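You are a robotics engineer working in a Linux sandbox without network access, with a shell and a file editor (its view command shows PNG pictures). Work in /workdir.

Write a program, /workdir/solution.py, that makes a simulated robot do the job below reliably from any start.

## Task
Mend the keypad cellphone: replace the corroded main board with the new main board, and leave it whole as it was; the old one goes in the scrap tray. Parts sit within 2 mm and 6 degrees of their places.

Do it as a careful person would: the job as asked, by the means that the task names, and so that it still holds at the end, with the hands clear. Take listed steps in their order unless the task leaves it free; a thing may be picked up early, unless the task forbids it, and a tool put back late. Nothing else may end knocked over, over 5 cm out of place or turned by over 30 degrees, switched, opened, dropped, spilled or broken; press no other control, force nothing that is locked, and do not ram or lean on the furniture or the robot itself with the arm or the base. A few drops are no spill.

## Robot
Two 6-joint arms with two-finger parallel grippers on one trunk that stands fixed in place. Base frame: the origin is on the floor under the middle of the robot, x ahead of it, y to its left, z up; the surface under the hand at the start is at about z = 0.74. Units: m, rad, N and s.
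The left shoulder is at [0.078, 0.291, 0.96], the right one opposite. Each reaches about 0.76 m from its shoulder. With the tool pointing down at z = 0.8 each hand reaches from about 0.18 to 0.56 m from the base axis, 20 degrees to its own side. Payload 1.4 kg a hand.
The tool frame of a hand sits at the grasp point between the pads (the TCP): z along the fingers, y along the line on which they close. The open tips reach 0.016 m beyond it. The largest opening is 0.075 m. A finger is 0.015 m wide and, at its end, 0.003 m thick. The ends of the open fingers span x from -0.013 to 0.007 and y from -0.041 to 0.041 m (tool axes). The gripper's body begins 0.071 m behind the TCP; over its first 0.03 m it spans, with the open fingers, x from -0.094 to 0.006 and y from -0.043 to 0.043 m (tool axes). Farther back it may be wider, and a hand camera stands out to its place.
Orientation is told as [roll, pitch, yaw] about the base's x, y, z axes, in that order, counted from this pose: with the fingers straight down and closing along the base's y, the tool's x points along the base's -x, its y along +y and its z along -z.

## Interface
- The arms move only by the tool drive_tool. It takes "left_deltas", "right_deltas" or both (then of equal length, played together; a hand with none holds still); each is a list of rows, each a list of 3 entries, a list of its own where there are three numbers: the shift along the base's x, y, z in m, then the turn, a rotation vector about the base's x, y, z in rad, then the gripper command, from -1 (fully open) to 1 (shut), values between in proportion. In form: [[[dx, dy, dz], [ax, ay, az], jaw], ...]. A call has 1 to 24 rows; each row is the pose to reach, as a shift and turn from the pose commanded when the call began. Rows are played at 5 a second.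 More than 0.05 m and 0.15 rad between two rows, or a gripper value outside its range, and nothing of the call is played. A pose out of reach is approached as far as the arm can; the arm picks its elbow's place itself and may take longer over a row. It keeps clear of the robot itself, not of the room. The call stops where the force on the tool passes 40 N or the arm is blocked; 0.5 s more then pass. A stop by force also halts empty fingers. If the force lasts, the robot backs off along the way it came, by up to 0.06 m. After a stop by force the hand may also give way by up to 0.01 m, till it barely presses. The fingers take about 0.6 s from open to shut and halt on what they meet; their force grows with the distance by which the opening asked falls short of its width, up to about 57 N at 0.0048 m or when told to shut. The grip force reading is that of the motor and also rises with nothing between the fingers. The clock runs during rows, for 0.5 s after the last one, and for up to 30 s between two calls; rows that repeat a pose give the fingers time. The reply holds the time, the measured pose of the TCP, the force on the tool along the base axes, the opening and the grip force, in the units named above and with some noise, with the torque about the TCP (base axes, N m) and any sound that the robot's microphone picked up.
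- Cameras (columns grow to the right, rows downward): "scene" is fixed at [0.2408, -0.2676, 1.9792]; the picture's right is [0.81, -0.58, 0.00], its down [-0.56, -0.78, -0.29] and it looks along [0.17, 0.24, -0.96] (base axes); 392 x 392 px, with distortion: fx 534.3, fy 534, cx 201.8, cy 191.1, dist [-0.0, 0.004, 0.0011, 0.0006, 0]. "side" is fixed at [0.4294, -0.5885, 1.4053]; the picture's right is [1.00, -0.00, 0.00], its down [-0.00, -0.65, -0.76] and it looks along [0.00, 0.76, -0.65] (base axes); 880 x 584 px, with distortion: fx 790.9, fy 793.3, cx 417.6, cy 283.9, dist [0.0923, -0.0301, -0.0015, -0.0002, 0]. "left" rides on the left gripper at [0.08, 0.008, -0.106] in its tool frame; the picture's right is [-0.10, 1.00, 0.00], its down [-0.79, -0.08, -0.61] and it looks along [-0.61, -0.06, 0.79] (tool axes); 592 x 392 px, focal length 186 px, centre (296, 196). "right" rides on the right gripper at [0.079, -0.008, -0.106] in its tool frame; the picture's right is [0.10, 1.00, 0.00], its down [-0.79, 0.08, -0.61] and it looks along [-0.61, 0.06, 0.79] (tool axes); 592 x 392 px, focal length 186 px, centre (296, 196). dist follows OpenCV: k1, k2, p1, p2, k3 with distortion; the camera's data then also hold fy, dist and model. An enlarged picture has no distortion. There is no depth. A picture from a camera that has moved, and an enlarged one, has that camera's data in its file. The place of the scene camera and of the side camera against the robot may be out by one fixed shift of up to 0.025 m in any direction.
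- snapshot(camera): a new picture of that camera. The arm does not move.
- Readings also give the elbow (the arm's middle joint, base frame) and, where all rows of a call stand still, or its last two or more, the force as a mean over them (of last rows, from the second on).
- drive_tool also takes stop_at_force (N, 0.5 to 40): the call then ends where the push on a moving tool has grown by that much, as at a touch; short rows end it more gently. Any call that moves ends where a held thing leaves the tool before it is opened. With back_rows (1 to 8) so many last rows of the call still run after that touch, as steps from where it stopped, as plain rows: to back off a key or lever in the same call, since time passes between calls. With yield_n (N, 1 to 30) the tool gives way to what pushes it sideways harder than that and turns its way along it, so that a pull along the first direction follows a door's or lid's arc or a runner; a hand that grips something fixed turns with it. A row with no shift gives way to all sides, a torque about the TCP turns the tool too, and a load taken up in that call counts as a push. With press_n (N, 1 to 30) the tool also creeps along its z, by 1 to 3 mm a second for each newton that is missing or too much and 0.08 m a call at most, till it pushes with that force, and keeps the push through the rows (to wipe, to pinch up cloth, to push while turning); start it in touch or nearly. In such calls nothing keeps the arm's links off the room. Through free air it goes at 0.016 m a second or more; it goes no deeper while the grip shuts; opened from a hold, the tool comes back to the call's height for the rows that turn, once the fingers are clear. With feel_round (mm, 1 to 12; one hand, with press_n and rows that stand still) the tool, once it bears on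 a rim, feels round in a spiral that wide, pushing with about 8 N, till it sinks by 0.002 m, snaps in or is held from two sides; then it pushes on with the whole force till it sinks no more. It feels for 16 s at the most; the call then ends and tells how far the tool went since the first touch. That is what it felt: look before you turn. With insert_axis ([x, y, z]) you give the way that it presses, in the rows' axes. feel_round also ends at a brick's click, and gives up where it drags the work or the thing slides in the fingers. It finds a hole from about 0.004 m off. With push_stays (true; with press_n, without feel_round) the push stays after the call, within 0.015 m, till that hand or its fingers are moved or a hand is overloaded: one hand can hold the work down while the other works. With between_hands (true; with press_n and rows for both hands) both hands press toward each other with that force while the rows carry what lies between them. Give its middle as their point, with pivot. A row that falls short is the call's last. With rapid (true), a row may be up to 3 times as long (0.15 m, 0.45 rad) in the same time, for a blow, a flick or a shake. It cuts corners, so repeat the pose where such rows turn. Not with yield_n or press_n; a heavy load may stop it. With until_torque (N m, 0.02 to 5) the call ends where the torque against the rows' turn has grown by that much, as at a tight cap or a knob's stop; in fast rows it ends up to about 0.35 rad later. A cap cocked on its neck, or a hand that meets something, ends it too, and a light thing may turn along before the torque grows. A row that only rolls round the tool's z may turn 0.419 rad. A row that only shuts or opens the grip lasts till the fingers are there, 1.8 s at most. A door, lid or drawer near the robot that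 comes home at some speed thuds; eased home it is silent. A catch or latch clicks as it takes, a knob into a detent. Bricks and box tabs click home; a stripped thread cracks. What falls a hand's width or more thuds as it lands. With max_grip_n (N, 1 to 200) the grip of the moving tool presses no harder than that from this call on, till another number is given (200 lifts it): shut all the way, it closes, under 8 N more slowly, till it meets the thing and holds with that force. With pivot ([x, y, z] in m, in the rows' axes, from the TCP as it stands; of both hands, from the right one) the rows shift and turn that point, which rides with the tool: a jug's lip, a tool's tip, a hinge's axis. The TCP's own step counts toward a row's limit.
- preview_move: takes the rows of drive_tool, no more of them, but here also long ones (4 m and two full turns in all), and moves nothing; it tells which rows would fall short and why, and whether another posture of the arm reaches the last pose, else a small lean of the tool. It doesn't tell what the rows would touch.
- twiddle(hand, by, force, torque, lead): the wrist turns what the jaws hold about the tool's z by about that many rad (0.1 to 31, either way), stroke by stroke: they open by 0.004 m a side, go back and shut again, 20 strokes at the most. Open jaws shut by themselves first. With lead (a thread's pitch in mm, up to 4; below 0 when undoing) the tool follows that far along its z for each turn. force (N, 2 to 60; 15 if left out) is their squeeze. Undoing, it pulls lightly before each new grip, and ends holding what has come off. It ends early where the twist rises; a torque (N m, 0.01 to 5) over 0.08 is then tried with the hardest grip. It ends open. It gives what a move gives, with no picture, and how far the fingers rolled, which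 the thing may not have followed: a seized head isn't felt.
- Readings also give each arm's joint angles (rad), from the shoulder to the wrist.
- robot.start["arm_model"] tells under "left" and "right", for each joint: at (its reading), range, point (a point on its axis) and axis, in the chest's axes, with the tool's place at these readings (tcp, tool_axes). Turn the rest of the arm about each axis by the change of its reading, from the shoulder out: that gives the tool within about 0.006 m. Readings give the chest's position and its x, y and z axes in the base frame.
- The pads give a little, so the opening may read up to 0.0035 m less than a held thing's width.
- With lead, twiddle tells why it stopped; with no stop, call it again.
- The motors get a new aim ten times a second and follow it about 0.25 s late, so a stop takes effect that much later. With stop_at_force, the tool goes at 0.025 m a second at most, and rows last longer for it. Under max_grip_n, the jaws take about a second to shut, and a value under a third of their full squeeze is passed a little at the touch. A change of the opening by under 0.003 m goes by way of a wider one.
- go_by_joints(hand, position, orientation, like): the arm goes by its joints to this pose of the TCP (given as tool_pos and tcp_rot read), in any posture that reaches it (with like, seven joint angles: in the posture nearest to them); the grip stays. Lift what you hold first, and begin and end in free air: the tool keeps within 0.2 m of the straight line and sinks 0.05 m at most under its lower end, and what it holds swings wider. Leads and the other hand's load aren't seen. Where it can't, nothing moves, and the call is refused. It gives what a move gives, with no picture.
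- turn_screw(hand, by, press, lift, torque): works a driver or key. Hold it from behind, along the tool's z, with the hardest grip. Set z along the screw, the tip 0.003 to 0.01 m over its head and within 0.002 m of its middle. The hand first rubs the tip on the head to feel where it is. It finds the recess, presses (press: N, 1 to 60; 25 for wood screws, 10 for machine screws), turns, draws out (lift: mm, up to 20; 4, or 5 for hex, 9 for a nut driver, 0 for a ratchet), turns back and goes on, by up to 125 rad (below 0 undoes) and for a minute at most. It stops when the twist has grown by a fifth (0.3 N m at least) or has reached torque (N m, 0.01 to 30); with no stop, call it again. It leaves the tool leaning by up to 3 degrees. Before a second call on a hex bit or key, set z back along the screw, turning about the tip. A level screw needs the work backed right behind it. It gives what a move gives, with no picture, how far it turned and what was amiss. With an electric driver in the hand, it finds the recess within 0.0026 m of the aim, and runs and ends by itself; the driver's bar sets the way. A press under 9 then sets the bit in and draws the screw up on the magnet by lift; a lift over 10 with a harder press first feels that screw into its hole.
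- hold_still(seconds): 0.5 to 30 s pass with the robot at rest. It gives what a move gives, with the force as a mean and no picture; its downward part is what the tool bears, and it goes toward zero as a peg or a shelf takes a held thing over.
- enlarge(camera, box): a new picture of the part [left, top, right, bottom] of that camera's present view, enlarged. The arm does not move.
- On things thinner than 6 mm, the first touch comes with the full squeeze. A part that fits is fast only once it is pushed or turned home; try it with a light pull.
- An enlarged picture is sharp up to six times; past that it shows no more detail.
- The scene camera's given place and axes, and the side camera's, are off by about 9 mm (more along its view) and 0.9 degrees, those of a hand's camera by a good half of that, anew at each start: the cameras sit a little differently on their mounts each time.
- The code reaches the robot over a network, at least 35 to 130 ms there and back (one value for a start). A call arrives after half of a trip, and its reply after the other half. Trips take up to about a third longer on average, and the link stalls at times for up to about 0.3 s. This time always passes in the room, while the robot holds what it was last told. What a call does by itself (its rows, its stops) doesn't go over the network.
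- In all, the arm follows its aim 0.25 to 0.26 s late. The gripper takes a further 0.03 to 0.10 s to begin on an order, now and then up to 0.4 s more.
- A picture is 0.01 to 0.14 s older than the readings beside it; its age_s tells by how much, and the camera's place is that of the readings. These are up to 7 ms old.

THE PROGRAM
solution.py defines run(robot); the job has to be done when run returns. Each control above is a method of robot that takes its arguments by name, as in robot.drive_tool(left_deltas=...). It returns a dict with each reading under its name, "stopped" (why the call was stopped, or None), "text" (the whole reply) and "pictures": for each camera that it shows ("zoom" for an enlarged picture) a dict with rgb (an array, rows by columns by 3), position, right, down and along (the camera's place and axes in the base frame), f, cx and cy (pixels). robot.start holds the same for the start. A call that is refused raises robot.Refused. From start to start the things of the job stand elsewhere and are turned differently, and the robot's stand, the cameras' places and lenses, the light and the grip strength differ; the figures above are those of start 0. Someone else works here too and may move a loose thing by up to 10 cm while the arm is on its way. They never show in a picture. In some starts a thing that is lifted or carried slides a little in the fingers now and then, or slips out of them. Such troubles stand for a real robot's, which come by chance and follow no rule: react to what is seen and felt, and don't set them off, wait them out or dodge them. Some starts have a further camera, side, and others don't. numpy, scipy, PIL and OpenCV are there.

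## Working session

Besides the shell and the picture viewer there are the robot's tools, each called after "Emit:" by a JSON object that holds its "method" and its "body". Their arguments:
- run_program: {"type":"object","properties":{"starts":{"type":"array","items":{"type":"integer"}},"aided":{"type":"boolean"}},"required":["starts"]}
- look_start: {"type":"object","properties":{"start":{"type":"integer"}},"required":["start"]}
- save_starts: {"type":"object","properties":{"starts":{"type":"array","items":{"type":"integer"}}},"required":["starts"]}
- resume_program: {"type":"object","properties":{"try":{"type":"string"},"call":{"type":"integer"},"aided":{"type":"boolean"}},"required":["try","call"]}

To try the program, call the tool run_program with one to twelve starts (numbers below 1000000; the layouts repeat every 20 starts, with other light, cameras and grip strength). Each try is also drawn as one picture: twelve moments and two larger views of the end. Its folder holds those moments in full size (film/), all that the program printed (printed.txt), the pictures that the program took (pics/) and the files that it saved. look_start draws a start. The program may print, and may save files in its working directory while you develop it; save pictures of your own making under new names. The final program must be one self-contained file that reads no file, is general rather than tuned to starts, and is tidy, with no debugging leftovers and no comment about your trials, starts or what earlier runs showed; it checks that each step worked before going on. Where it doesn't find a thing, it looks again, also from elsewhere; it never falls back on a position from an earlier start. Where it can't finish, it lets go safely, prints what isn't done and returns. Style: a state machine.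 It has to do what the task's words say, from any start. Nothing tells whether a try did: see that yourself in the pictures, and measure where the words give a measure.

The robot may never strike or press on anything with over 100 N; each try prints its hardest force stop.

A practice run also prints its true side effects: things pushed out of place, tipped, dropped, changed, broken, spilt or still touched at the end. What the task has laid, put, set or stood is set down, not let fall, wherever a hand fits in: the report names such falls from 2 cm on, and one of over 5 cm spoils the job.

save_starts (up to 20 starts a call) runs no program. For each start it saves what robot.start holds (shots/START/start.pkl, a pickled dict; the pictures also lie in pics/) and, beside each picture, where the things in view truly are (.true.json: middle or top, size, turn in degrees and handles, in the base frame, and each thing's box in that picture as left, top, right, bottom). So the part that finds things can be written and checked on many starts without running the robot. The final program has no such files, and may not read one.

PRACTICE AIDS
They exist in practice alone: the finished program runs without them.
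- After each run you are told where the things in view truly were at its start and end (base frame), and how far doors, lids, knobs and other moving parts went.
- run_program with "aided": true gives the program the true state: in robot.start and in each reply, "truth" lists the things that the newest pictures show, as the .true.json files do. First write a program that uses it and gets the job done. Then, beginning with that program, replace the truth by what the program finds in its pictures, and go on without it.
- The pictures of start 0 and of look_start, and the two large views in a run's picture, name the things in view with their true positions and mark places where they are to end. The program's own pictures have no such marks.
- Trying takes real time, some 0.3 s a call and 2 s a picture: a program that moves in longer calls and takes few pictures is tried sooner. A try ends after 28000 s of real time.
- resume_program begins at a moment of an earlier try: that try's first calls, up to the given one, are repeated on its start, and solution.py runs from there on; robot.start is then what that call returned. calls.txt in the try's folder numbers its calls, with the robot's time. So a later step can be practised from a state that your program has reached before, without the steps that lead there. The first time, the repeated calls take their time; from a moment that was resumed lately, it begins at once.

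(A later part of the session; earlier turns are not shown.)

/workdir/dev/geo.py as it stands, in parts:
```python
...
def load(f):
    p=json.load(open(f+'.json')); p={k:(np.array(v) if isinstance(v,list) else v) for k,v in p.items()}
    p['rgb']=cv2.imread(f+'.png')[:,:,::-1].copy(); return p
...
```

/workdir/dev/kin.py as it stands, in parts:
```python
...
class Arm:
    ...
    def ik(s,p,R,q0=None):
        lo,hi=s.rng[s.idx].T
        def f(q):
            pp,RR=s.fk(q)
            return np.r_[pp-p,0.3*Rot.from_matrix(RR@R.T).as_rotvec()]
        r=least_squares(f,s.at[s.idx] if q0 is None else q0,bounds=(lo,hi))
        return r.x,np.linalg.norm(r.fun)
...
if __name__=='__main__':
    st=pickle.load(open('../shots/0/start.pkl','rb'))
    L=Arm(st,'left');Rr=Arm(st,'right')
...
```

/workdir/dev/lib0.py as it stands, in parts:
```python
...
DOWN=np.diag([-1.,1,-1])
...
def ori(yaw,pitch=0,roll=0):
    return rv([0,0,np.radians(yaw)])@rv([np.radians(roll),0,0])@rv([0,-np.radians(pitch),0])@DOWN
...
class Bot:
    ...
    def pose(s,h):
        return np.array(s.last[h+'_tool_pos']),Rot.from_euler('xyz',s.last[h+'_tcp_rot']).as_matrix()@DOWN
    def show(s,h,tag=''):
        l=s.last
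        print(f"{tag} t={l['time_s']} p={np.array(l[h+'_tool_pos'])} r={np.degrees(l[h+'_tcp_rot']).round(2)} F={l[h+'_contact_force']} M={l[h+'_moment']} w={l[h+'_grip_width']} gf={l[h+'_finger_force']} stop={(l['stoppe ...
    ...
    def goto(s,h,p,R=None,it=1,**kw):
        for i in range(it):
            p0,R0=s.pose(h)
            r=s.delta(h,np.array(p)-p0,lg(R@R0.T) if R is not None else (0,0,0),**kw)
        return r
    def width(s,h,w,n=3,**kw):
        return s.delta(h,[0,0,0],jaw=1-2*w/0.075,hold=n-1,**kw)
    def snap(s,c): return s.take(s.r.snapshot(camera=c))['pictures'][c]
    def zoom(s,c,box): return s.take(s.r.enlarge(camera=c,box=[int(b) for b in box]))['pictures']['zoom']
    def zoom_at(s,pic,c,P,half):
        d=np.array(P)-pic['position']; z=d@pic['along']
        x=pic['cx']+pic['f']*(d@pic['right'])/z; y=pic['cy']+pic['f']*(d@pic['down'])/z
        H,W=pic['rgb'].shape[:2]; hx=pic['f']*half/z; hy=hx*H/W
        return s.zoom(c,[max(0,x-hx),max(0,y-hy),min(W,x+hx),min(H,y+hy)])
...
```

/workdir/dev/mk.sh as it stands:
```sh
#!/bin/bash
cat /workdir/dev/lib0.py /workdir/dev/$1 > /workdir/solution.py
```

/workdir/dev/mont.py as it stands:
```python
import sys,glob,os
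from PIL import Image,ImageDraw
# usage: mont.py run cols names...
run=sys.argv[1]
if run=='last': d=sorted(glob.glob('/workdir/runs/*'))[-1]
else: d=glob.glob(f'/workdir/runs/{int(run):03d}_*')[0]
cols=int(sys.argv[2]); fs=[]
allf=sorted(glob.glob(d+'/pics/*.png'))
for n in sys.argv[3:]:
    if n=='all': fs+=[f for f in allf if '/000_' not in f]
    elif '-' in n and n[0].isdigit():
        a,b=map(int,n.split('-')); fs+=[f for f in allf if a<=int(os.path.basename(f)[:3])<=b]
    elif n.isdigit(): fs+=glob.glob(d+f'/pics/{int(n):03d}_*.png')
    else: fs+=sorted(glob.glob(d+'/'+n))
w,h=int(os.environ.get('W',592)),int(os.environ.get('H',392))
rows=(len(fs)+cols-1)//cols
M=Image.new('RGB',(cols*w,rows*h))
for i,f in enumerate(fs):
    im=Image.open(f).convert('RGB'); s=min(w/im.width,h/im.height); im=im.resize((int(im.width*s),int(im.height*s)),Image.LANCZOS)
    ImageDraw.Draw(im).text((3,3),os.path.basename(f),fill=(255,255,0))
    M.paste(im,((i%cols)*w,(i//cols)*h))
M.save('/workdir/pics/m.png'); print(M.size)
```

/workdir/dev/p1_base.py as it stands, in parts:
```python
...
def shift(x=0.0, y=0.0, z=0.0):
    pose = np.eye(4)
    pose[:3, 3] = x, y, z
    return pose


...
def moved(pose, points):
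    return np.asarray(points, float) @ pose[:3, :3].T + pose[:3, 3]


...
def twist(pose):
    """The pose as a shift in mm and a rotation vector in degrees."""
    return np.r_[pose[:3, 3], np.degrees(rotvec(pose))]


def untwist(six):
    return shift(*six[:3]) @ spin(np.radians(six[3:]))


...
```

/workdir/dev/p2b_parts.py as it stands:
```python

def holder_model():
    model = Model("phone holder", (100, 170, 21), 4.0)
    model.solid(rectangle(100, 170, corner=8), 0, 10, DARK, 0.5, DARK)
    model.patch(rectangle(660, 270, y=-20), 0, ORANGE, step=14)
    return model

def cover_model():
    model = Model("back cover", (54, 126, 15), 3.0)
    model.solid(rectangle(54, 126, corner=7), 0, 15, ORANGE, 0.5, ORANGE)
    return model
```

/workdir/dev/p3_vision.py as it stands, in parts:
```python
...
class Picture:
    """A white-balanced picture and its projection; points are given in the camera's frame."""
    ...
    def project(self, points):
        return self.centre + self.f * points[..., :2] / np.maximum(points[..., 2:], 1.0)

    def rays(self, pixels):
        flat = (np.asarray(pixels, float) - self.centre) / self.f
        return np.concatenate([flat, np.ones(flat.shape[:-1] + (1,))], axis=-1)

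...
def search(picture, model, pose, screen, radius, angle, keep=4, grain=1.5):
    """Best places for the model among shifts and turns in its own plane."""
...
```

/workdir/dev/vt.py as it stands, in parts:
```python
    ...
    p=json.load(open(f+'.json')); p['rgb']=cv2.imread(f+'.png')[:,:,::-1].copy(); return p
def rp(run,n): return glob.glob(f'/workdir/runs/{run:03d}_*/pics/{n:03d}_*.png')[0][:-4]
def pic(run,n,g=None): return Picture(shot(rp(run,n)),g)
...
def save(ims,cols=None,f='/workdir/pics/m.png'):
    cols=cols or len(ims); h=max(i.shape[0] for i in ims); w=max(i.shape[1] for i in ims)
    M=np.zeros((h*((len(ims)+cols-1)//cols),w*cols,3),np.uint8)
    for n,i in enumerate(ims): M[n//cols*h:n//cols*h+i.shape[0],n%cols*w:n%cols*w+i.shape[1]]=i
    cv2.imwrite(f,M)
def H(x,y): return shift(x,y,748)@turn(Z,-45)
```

View /workdir/pics/m.png

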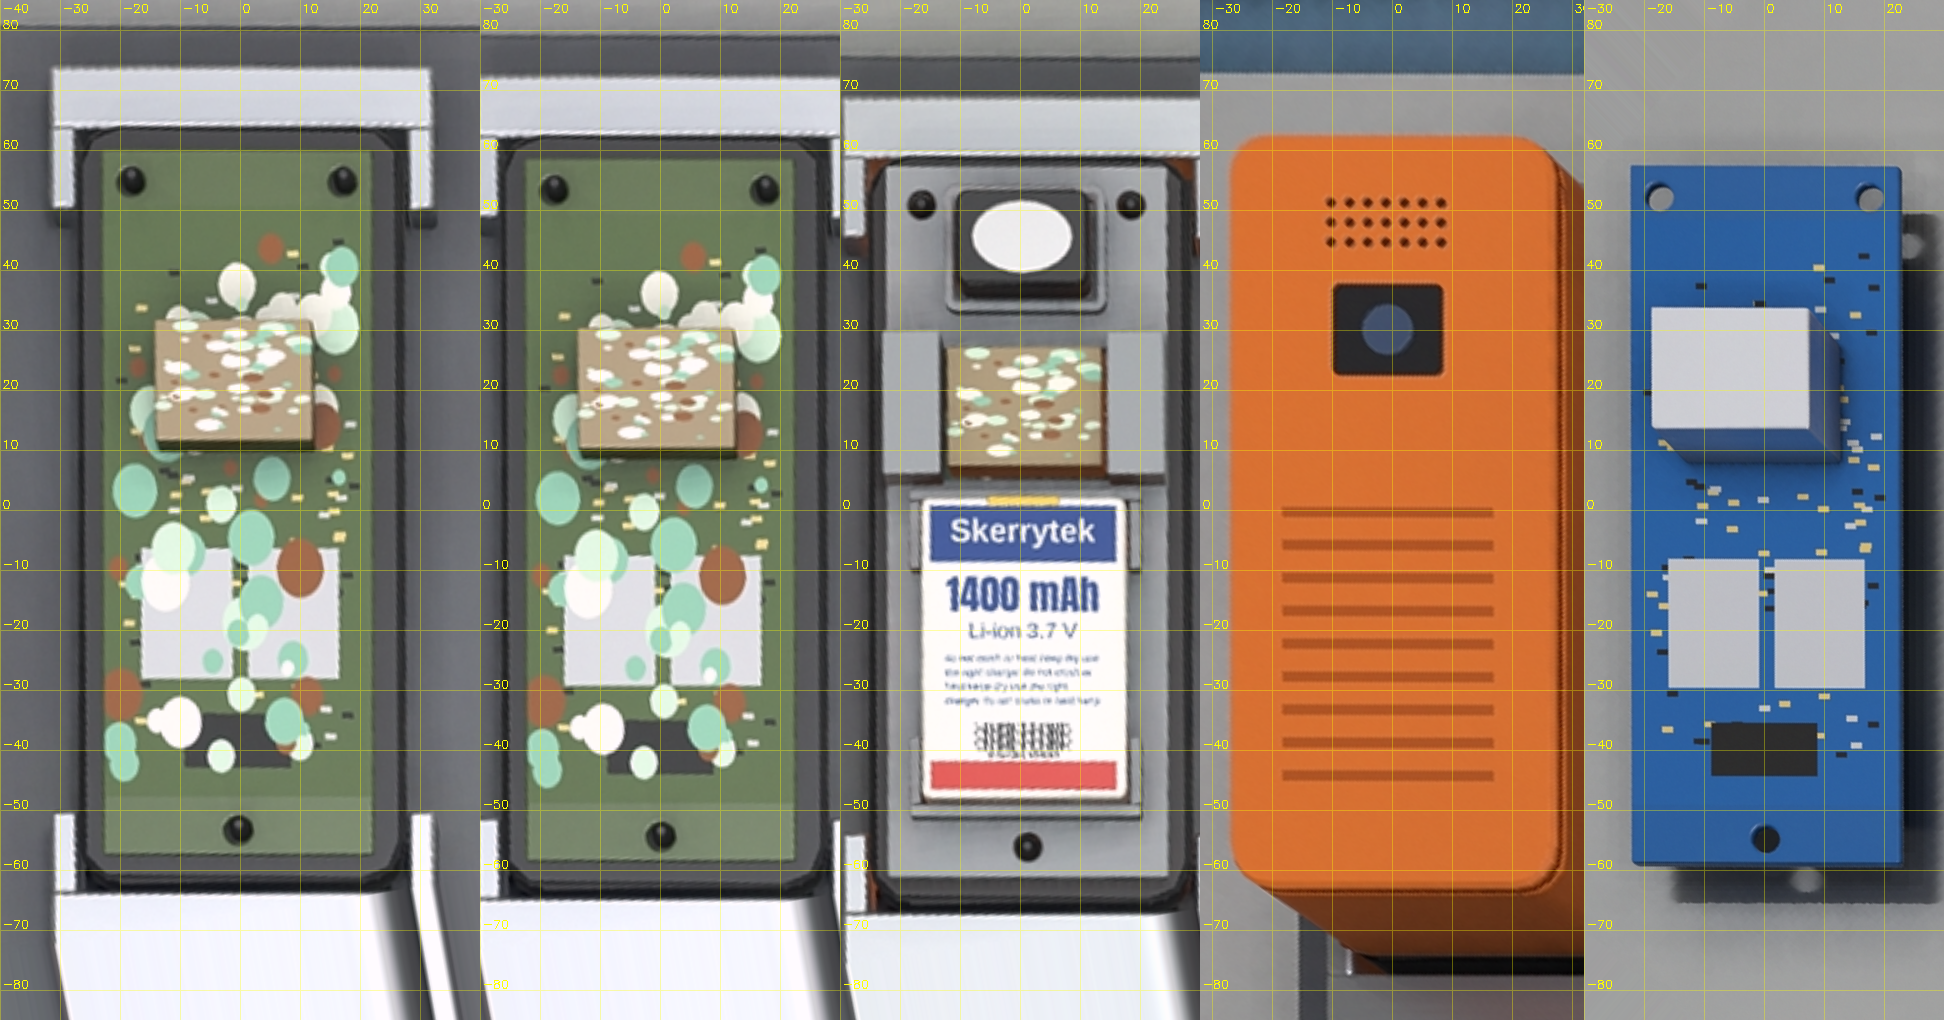

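```bash
cd /workdir/dev
cat > e8.py <<'E'
def run(robot):
    b=Bot(robot); h='left'
    P=np.array(b.truth['front shell']['centre']); side=robot.start['pictures']['side']
    b.goto('right',[0.25,-0.33,1.0],ori(0))
    Q=P-0.19*U-0.06*V
    b.goto(h,[Q[0],Q[1],0.86],ori(0)); b.goto(h,[Q[0],Q[1],0.80],ori(0)); b.show(h)
    for w in [0.075,0.05,0.025]:
        b.width(h,w); b.show(h)
        b.zoom(h,[225,140,375,240])
    b.snap(h)
    b.width(h,0.075)
    p,R=b.pose(h)
    b.zoom_at(side,'side',p+[0,0,0.02],0.07)
E
./mk.sh e8.py
```

```text
(no output)
```

Emit:
{"method": "run_program", "body": {"starts": [12,2], "aided": true}}

```text
start 12: the program ran to its end; ended at 11 s after 12 calls; force stops 0; side effects: none; picture: runs/011_start12/film.png
truly, at the start (base frame, m): new main board middle [0.598, -0.015, 0.76], turned -45.0 degrees; front shell middle [0.503, 0.08, 0.771], turned -45.0 degrees; orange back cover middle [0.503, 0.08, 0.78], turned -45.0 degrees; scrap top [0.683, -0.1, 0.752], turned -45.0 degrees; phone holder middle [0.503, 0.08, 0.758], turned -45.0 degrees; repair board middle [0.489, 0.066, 0.748], turned -45.0 degrees; repair leaflet middle [0.671, 0.249, 0.873], turned -42.0 degrees; scrap tray middle [0.683, -0.1, 0.76], turned -45.0 degrees
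truly, at the end (base frame, m): new main board middle [0.598, -0.015, 0.76], turned -45.0 degrees; front shell middle [0.503, 0.08, 0.771], turned -45.0 degrees; orange back cover middle [0.503, 0.08, 0.78], turned -45.0 degrees; scrap top [0.683, -0.1, 0.752], turned -45.0 degrees; repair board middle [0.489, 0.066, 0.748], turned -45.0 degrees; phone holder middle [0.503, 0.08, 0.758], turned -45.0 degrees; repair leaflet middle [0.671, 0.249, 0.873], turned -42.0 degrees
 t=4.5 p=[0.3269 0.171  0.8004] r=[-0.17 -0.17  0.06] F=[1.0, 0.5, 1.4] M=[-0.01, 0.08, 0.01] w=0.0749 gf=0.1 stop= []
 t=5.8 p=[0.3268 0.1712 0.8005] r=[-0.17 -0.11  0.06] F=[0.8, -0.1, 0.0] M=[-0.02, 0.05, -0.01] w=0.0749 gf=0.0 stop= []
 t=7.7 p=[0.3262 0.1718 0.7996] r=[-0.11  0.11  0.23] F=[-0.9, 0.1, 0.1] M=[0.01, 0.01, 0.02] w=0.05 gf=0.0 stop= []
 t=9.1 p=[0.3252 0.1724 0.7987] r=[0.11 0.17 0.17] F=[-1.1, 1.5, -0.4] M=[-0.02, 0.0, -0.02] w=0.0249 gf=0.0 stop= []

start 2: the program ran to its end; ended at 12 s after 12 calls; force stops 0; side effects: none; picture: runs/011_start2/film.png
truly, at the start (base frame, m): new main board middle [0.598, 0.055, 0.76], turned -45.0 degrees; front shell middle [0.503, 0.151, 0.771], turned -45.0 degrees; orange back cover middle [0.503, 0.151, 0.78], turned -45.0 degrees; scrap top [0.683, -0.029, 0.752], turned -45.0 degrees; phone holder middle [0.503, 0.151, 0.758], turned -45.0 degrees; repair board middle [0.489, 0.137, 0.748], turned -45.0 degrees; repair leaflet middle [0.674, 0.319, 0.873], turned -48.0 degrees
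truly, at the end (base frame, m): new main board middle [0.598, 0.055, 0.76], turned -45.0 degrees; front shell middle [0.503, 0.151, 0.771], turned -45.0 degrees; orange back cover middle [0.503, 0.151, 0.78], turned -45.0 degrees; scrap top [0.683, -0.029, 0.752], turned -45.0 degrees; repair board middle [0.489, 0.137, 0.748], turned -45.0 degrees; phone holder middle [0.503, 0.151, 0.758], turned -45.0 degrees; repair leaflet middle [0.674, 0.319, 0.873], turned -48.0 degrees
 t=5.4 p=[0.326  0.2436 0.8   ] r=[ 0.23  0.11 -0.23] F=[-2.9, -0.1, 2.9] M=[-0.02, 0.05, 0.08] w=0.075 gf=0.1 stop= []
 t=6.6 p=[0.3257 0.2434 0.8002] r=[ 0.23  0.11 -0.23] F=[0.2, -0.7, 0.7] M=[-0.01, 0.02, 0.01] w=0.075 gf=0.0 stop= []
 t=8.2 p=[0.3239 0.2437 0.7986] r=[ 0.23  0.17 -0.23] F=[0.1, 0.0, 0.3] M=[-0.01, 0.02, 0.05] w=0.0497 gf=0.1 stop= []
 t=9.8 p=[0.3239 0.2438 0.7986] r=[ 0.23  0.17 -0.23] F=[0.3, -0.7, 0.4] M=[-0.03, 0.01, 0.01] w=0.0248 gf=0.0 stop= []
```

```bash
cd /workdir/dev; ls ../runs | tail -2; W=880 H=584 python3 mont.py 11 2 'pics/*zoom.png'
```

```text
011_start12
011_start2
(1760, 1168)
```

View /workdir/pics/m.png

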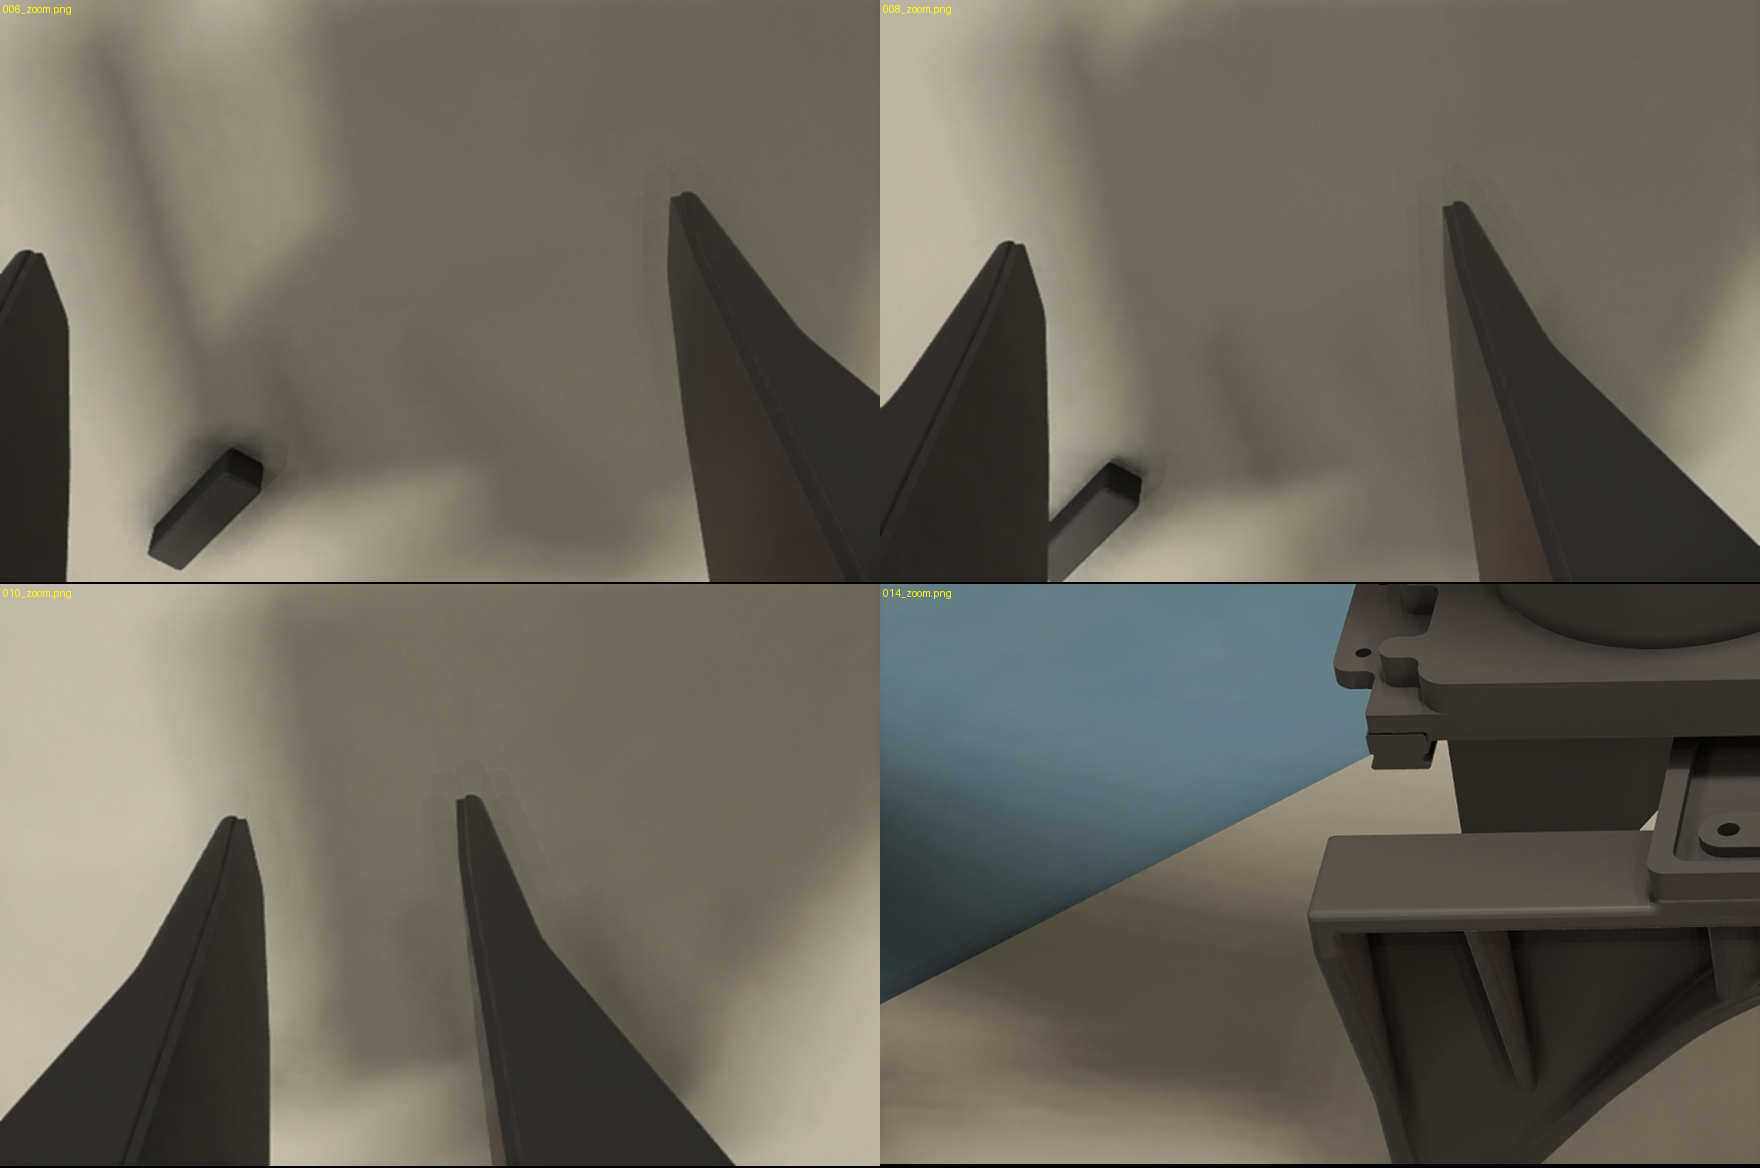

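```bash
cd /workdir/dev; python3 - <<'E'
s=open('vt.py').read()
s=s.replace("def rp(run,n): return glob.glob(f'/workdir/runs/{run:03d}_*/pics/{n:03d}_*.png')[0][:-4]","def rd(run): return glob.glob(f'/workdir/runs/{run:03d}_*' if isinstance(run,int) else f'/workdir/runs/{run}')[0]\ndef rp(run,n): return glob.glob(rd(run)+f'/pics/{n:03d}_*.png')[0][:-4]")
open('vt.py','w').write(s)
E
cat > t3.py <<'E'
from vt import *
import pickle
from scipy.optimize import least_squares
def tool(st,h):
    T=shift(*np.array(st[h+'_tool_pos'])*1000); T[:3,:3]=Rotation.from_euler('xyz',st[h+'_tcp_rot']).as_matrix(); return T@DOWN
for s in [0,2,12]:
  st=pickle.load(open(f'../shots/{s}/start.pkl','rb'))
  for h in ['left','right']:
    print(s,h,twist(inv(tool(st,h))@Picture(st['pictures'][h]).pose),st['pictures'][h]['f'])
st=pickle.load(open(f'../shots/2/start.pkl','rb'))
M=inv(tool(st,'left'))@Picture(st['pictures']['left']).pose
p=pic('011_start2',6); k=880/592
obs={'A':[(75,1,671,197),(75,-1,44,254),(49.7,1,563,207),(49.7,-1,145,245),(24.8,1,457,216),(24.8,-1,246,236)],
'B':[(75,1,667,270),(75,-1,68,320),(49.7,1,564,275),(49.7,-1,165,313),(24.8,1,459,282),(24.8,-1,263,305)],
'C':[(75,1,697,196),(49.7,1,588,206),(49.7,-1,120,246),(24.8,1,482,216),(24.8,-1,221,237)],
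'D':[(75,1,803,333),(49.7,1,674,345),(49.7,-1,13,392),(24.8,1,544,356),(24.8,-1,138,385)]}
def res(x):
    Mc=shift(0,x[0],0)@M@untwist([0,0,0,0,x[1],x[2]]); r=[x[1],x[2]]
    for i,(n,o) in enumerate(obs.items()):
        q=x[3+3*i:6+3*i]
        for w,s,a,b in o: r+=list(p.project(moved(inv(Mc),[q[0],s*(w/2+q[1]),q[2]]))-np.array([a,b])/k+.5)
    return np.array(r)
r=least_squares(res,np.zeros(15)); print(r.x[:3],r.x[3:].reshape(4,3),np.abs(r.fun).max())
Mc=shift(0,r.x[0],0)@M@untwist([0,0,0,0,r.x[1],r.x[2]])
def onplane(a,b,n,d):
    v=Mc[:3,:3]@p.rays(np.array([a,b])/k-.5); return Mc[:3,3]+v*(d-n@Mc[:3,3])/(n@v)
print('F',onplane(709,580,Y,37.5),onplane(684,410,Y,37.5),onplane(69,460,Y,-37.5),onplane(66,580,Y,-37.5),'G',onplane(846,580,Y,37.5))
print('E',onplane(880,547,X,r.x[12])-[0,24.85,0],onplane(735,580,X,r.x[12])-[0,12.4,0])
q=pic('011_start2',11)
for a,b in [(150,290),(490,290)]: print(a,b)
save([cv2.resize(q.rgb[:,:,::-1].clip(0,255).astype(np.uint8)[140:],None,fx=2,fy=2)])
E
python3 t3.py
```

```text
0 left [  78.99    7.23 -106.83  -28.46  -31.42   91.79] 186.5
0 right [  79.23   -7.47 -106.02  -30.65  -27.7    81.11] 186.5
2 left [  79.6     8.34 -106.67  -28.46  -31.34   91.79] 186.5
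2 right [  80.01   -7.48 -106.24  -30.57  -27.78   81.08] 186.5
12 left [  79.1     7.61 -106.9   -28.52  -31.32   91.78] 186.5
12 right [  79.24   -7.34 -105.99  -30.54  -27.74   81.07] 186.5
[ 6.63 -0.22  0.19] [[ 10.81   0.32   3.3 ]
 [  1.44  -0.03   2.24]
 [ 11.17   3.2    2.66]
 [ 11.4    8.03 -24.09]] 2.7416182164760414
F [-19.95  37.5  -27.99] [ -9.64  37.5  -11.1 ] [-10.61 -37.5  -10.72] [-19.27 -37.5  -22.3 ] G [ 19.25  37.5  -59.71]
E [ 11.4   19.05 -50.69] [ 11.4   19.93 -52.93]
150 290
490 290
```

```bash
cd /workdir/dev
cat > t4.py <<'E'
import re
from kin import *
np.set_printoptions(precision=1,suppress=True,linewidth=200)
st=pickle.load(open('../shots/0/start.pkl','rb')); L=Arm(st,'left')
T=np.array([.432,.08,.83]); q0=None;pq=None;pc=None
for l in open('../runs/004_start0/printed.txt'):
    g=lambda k:np.array([float(x) for x in re.search(k+r'=\[(.*?)\]',l).group(1).replace(',',' ').split()])
    p=g(' p')/1000+T; c=p-g('err')/1000; R=Rot.from_euler('xyz',g(' r'),degrees=True).as_matrix()@DOWN
    qc,_=L.ik(c,ori(45),q0); q0=qc; q,_=L.ik(p,R,q0)
    if pq is not None and 'hold' not in l and 'long' not in l and '[0. 0. 0.]' not in l: print(l[:20],'dqc',(qc-pc)[:4]*1000,'dq',(q-pq)[:4]*1000,'lag',(qc-q)*1000)
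    pq=q;pc=qc
E
python3 t4.py
```

```text
[1. 0. 0.]           dqc [-1.   3.7 -6.5  2.8] dq [ -1.2   7.6 -10.1   2.5] lag [-1.6 -1.   5.5 -6.8 -5.1  2.8]
[1. 0. 0.]           dqc [-0.9  3.7 -6.5  2.8] dq [-0.5  2.6 -5.9  1.3] lag [-2.   0.   4.8 -5.3 -4.4  3.4]
[1. 0. 0.]           dqc [-0.9  3.7 -6.6  2.9] dq [ -0.1   5.3 -10.2   3.1] lag [-2.8 -1.6  8.5 -5.5 -3.8  2.6]
[1. 0. 0.]           dqc [-0.9  3.7 -6.6  2.9] dq [-0.3  2.1 -1.6  1.4] lag [-3.4  0.   3.5 -4.  -4.4 -0.1]
[1. 0. 0.]           dqc [-0.9  3.7 -6.6  2.9] dq [-1.5 -0.3 -1.5  0. ] lag [-2.9  4.1 -1.6 -1.1 -3.8  0.4]
[-1.  0.  0.]        dqc [ 0.9 -3.7  6.6 -2.9] dq [ 0.3  0.1  0.7 -0.8] lag [-2.2  0.3  4.3 -3.2 -3.8  1.1]
[-1.  0.  0.]        dqc [ 0.9 -3.7  6.6 -2.9] dq [ 3.  -2.   6.1 -2.2] lag [-4.3 -1.4  4.8 -3.9 -4.4  1.1]
[-1.  0.  0.]        dqc [ 0.9 -3.7  6.6 -2.9] dq [ 2.2  2.1 -2.1  2. ] lag [-5.6 -7.2 13.5 -8.7 -5.1  1.7]
[-1.  0.  0.]        dqc [ 0.9 -3.7  6.5 -2.8] dq [-3.3 -2.   9.  -3.4] lag [-1.4 -8.9 11.1 -8.1 -4.2  1.9]
[-1.  0.  0.]        dqc [ 1.  -3.7  6.5 -2.8] dq [ 0.7  1.4 -2.4  3. ] lag [ -1.1 -13.9  20.  -14.   -4.9   2.2]
[0. 1. 0.]           dqc [-2.  -1.7  3.  -1.3] dq [-0.6 -2.4  9.6 -3.8] lag [ -2.5 -13.2  13.4 -11.5  -4.1   0.8]
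[0. 1. 0.]           dqc [-2.  -1.7  3.  -1.3] dq [-1.1 -3.8  8.8 -5.1] lag [ -3.5 -11.1   7.5  -7.7  -4.1  -0.2]
[0. 1. 0.]           dqc [-2.  -1.7  3.  -1.3] dq [-0.9 -0.2 -0.   0.2] lag [ -4.7 -12.5  10.5  -9.3  -4.1  -3.3]
[0. 1. 0.]           dqc [-2.  -1.7  3.  -1.3] dq [-1.3 -3.2  4.5 -1.3] lag [ -5.5 -11.    9.   -9.3  -4.1  -4.1]
[0. 1. 0.]           dqc [-2.1 -1.7  2.9 -1.3] dq [-2.6 -0.7  5.4 -3. ] lag [ -5.  -12.    6.5  -7.6  -4.8  -4.6]
[ 0. -1.  0.]        dqc [ 2.1  1.7 -2.9  1.3] dq [ 0.5 -0.6 -0.7  1.2] lag [-3.4 -9.7  4.2 -7.6 -4.8 -3.1]
[ 0. -1.  0.]        dqc [ 2.   1.7 -3.   1.3] dq [  1.    3.1 -11.3   5.5] lag [ -2.4 -11.1  12.6 -11.8  -3.8   0. ]
[ 0. -1.  0.]        dqc [ 2.   1.7 -3.   1.3] dq [ 3.1 -2.7  2.3 -1.4] lag [-3.4 -6.7  7.3 -9.1 -3.1 -0.1]
[ 0. -1.  0.]        dqc [ 2.   1.7 -3.   1.3] dq [-1.4  0.3  0.7 -1. ] lag [-0.  -5.3  3.6 -6.8 -3.1  1.4]
[ 0. -1.  0.]        dqc [ 2.   1.7 -3.   1.3] dq [ 1.3  0.8 -1.   0.2] lag [ 0.7 -4.4  1.6 -5.7 -3.1  2.1]
[0. 0. 1.]           dqc [-0.  -1.3 -1.9  3.2] dq [ 0.5 -0.2 -3.7  1.3] lag [ 0.2 -5.5  3.4 -3.8 -4.2  1.6]
[0. 0. 1.]           dqc [-0.  -1.3 -1.9  3.2] dq [-0.5  0.5 -8.8  6.5] lag [ 0.7 -7.3 10.3 -7.1 -3.5  2.1]
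[0. 0. 1.]           dqc [-0.  -1.3 -1.9  3.2] dq [ 0.2 -2.1  2.9  1. ] lag [ 0.5 -6.4  5.5 -5.  -4.2  1.9]
[0. 0. 1.]           dqc [ 0.  -1.3 -1.9  3.2] dq [ 0.6  0.2 -1.2  2.9] lag [-0.1 -7.9  4.8 -4.7 -4.9  1.2]
[0. 0. 1.]           dqc [-0.  -1.3 -1.9  3.2] dq [-1.3 -0.  -0.4  1.1] lag [ 1.2 -9.2  3.3 -2.6 -3.1  2.5]
[ 0.  0. -1.]        dqc [ 0.   1.3  1.9 -3.2] dq [ 0.4  0.5 -0.4 -0. ] lag [ 0.7 -8.4  5.6 -5.8 -3.1  2.1]
[ 0.  0. -1.]        dqc [-0.   1.3  1.9 -3.2] dq [ 0.3  0.1  0.4 -1.1] lag [ 0.5 -7.2  7.2 -7.9 -4.9  1.8]
[ 0.  0. -1.]        dqc [-0.   1.3  1.9 -3.2] dq [ 0.5 -0.2 -0.1  0.3] lag [ -0.   -5.7   9.2 -11.4  -4.9   1.3]
[ 0.  0. -1.]        dqc [-0.   1.3  1.9 -3.2] dq [-0.1 -0.3  1.  -2.6] lag [  0.1  -4.1  10.1 -11.9  -4.2   1.5]
[ 0.  0. -1.]        dqc [ 0.   1.3  1.9 -3.2] dq [-0.   0.4 -0.2 -1.9] lag [  0.1  -3.1  12.1 -13.1  -3.5   1.5]
h5 [5. 0. 0.]        dqc [ -4.7  18.4 -32.8  14.3] dq [ -2.5  10.4 -20.4   4.8] lag [-2.1  4.9 -0.2 -3.6 -2.8 -1.8]
h5 [5. 0. 0.]        dqc [ -4.6  18.9 -33.8  14.9] dq [ -1.9  22.  -35.5  12.8] lag [-4.8  1.8  1.4 -1.5 -4.8 -4.5]
h5 [-5.  0.  0.]     dqc [  4.6 -18.9  33.8 -14.9] dq [ 2.3 -7.  31.7 -9.9] lag [ -2.5 -10.1   3.5  -6.5  -4.8  -1.1]
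h5 [-5.  0.  0.]     dqc [  4.7 -18.4  32.8 -14.3] dq [  1.9 -17.7  26.6 -10.7] lag [  0.3 -10.9   9.7 -10.1  -4.1   1.6]
h5 [0. 5. 0.]        dqc [-10.2  -8.4  14.9  -6.5] dq [-6.2 -5.6 13.3 -5.2] lag [ -3.8 -13.7  11.3 -11.4  -3.   -4.3]
h5 [0. 5. 0.]        dqc [-10.3  -8.1  14.4  -6.2] dq [ -9.3 -10.6  15.9  -7.8] lag [ -4.8 -11.3   9.8  -9.8  -4.3  -4.5]
h5 [ 0. -5.  0.]     dqc [ 10.3   8.1 -14.4   6.2] dq [ 4.5  1.6 -5.   2.4] lag [ 1.  -4.8  0.5 -6.  -3.9  1.4]
h5 [ 0. -5.  0.]     dqc [ 10.2   8.4 -14.9   6.5] dq [ 11.1  -0.3 -15.    3.5] lag [ 0.2  3.9  0.5 -3.  -3.8  1.6]
h5 [0. 0. 5.]        dqc [ 0.  -6.4 -9.5 15.9] dq [  0.1   0.8 -11.7  16.6] lag [ 0.  -3.3  2.8 -3.8 -2.7  2.5]
h5 [0. 0. 5.]        dqc [-0.  -6.1 -9.9 16.1] dq [ -0.5  -0.5 -12.1  16.8] lag [ 0.5 -8.9  4.9 -4.5 -3.1  1.9]
h5 [ 0.  0. -5.]     dqc [ -0.    6.1   9.9 -16.1] dq [  1.2  -1.1   4.9 -11.9] lag [-0.6 -1.7 10.  -8.7 -4.4  0.8]
h5 [ 0.  0. -5.]     dqc [ -0.    6.4   9.5 -15.9] dq [  0.6   2.8   8.7 -11.5] lag [ -1.2   1.9  10.7 -13.   -4.4   0.2]
slow[ 0.  0. 20.]    dqc [ -0.  -23.9 -40.7  64.6] dq [ -3.7 -10.8 -31.8  53.5] lag [  2.5 -11.2   1.8  -2.   -4.1  -1.2]
slow[  0.   0. -20.] dqc [  0.   23.9  40.7 -64.6] dq [  3.2  10.9  30.3 -54. ] lag [ -0.8   1.8  12.2 -12.6  -3.8  -1.3]
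saf[ 0.  0. 20.]     dqc [ -0.  -23.9 -40.7  64.6] dq [ -0.1  -9.1 -28.5  52.4] lag [ -0.6 -13.   -0.1  -0.4  -3.8  -0.3]
saf[  0.   0. -20.]  dqc [  0.   23.9  40.7 -64.6] dq [  1.2   7.1  36.8 -60.9] lag [-1.8  3.7  3.9 -4.1 -4.1 -1.4]
```

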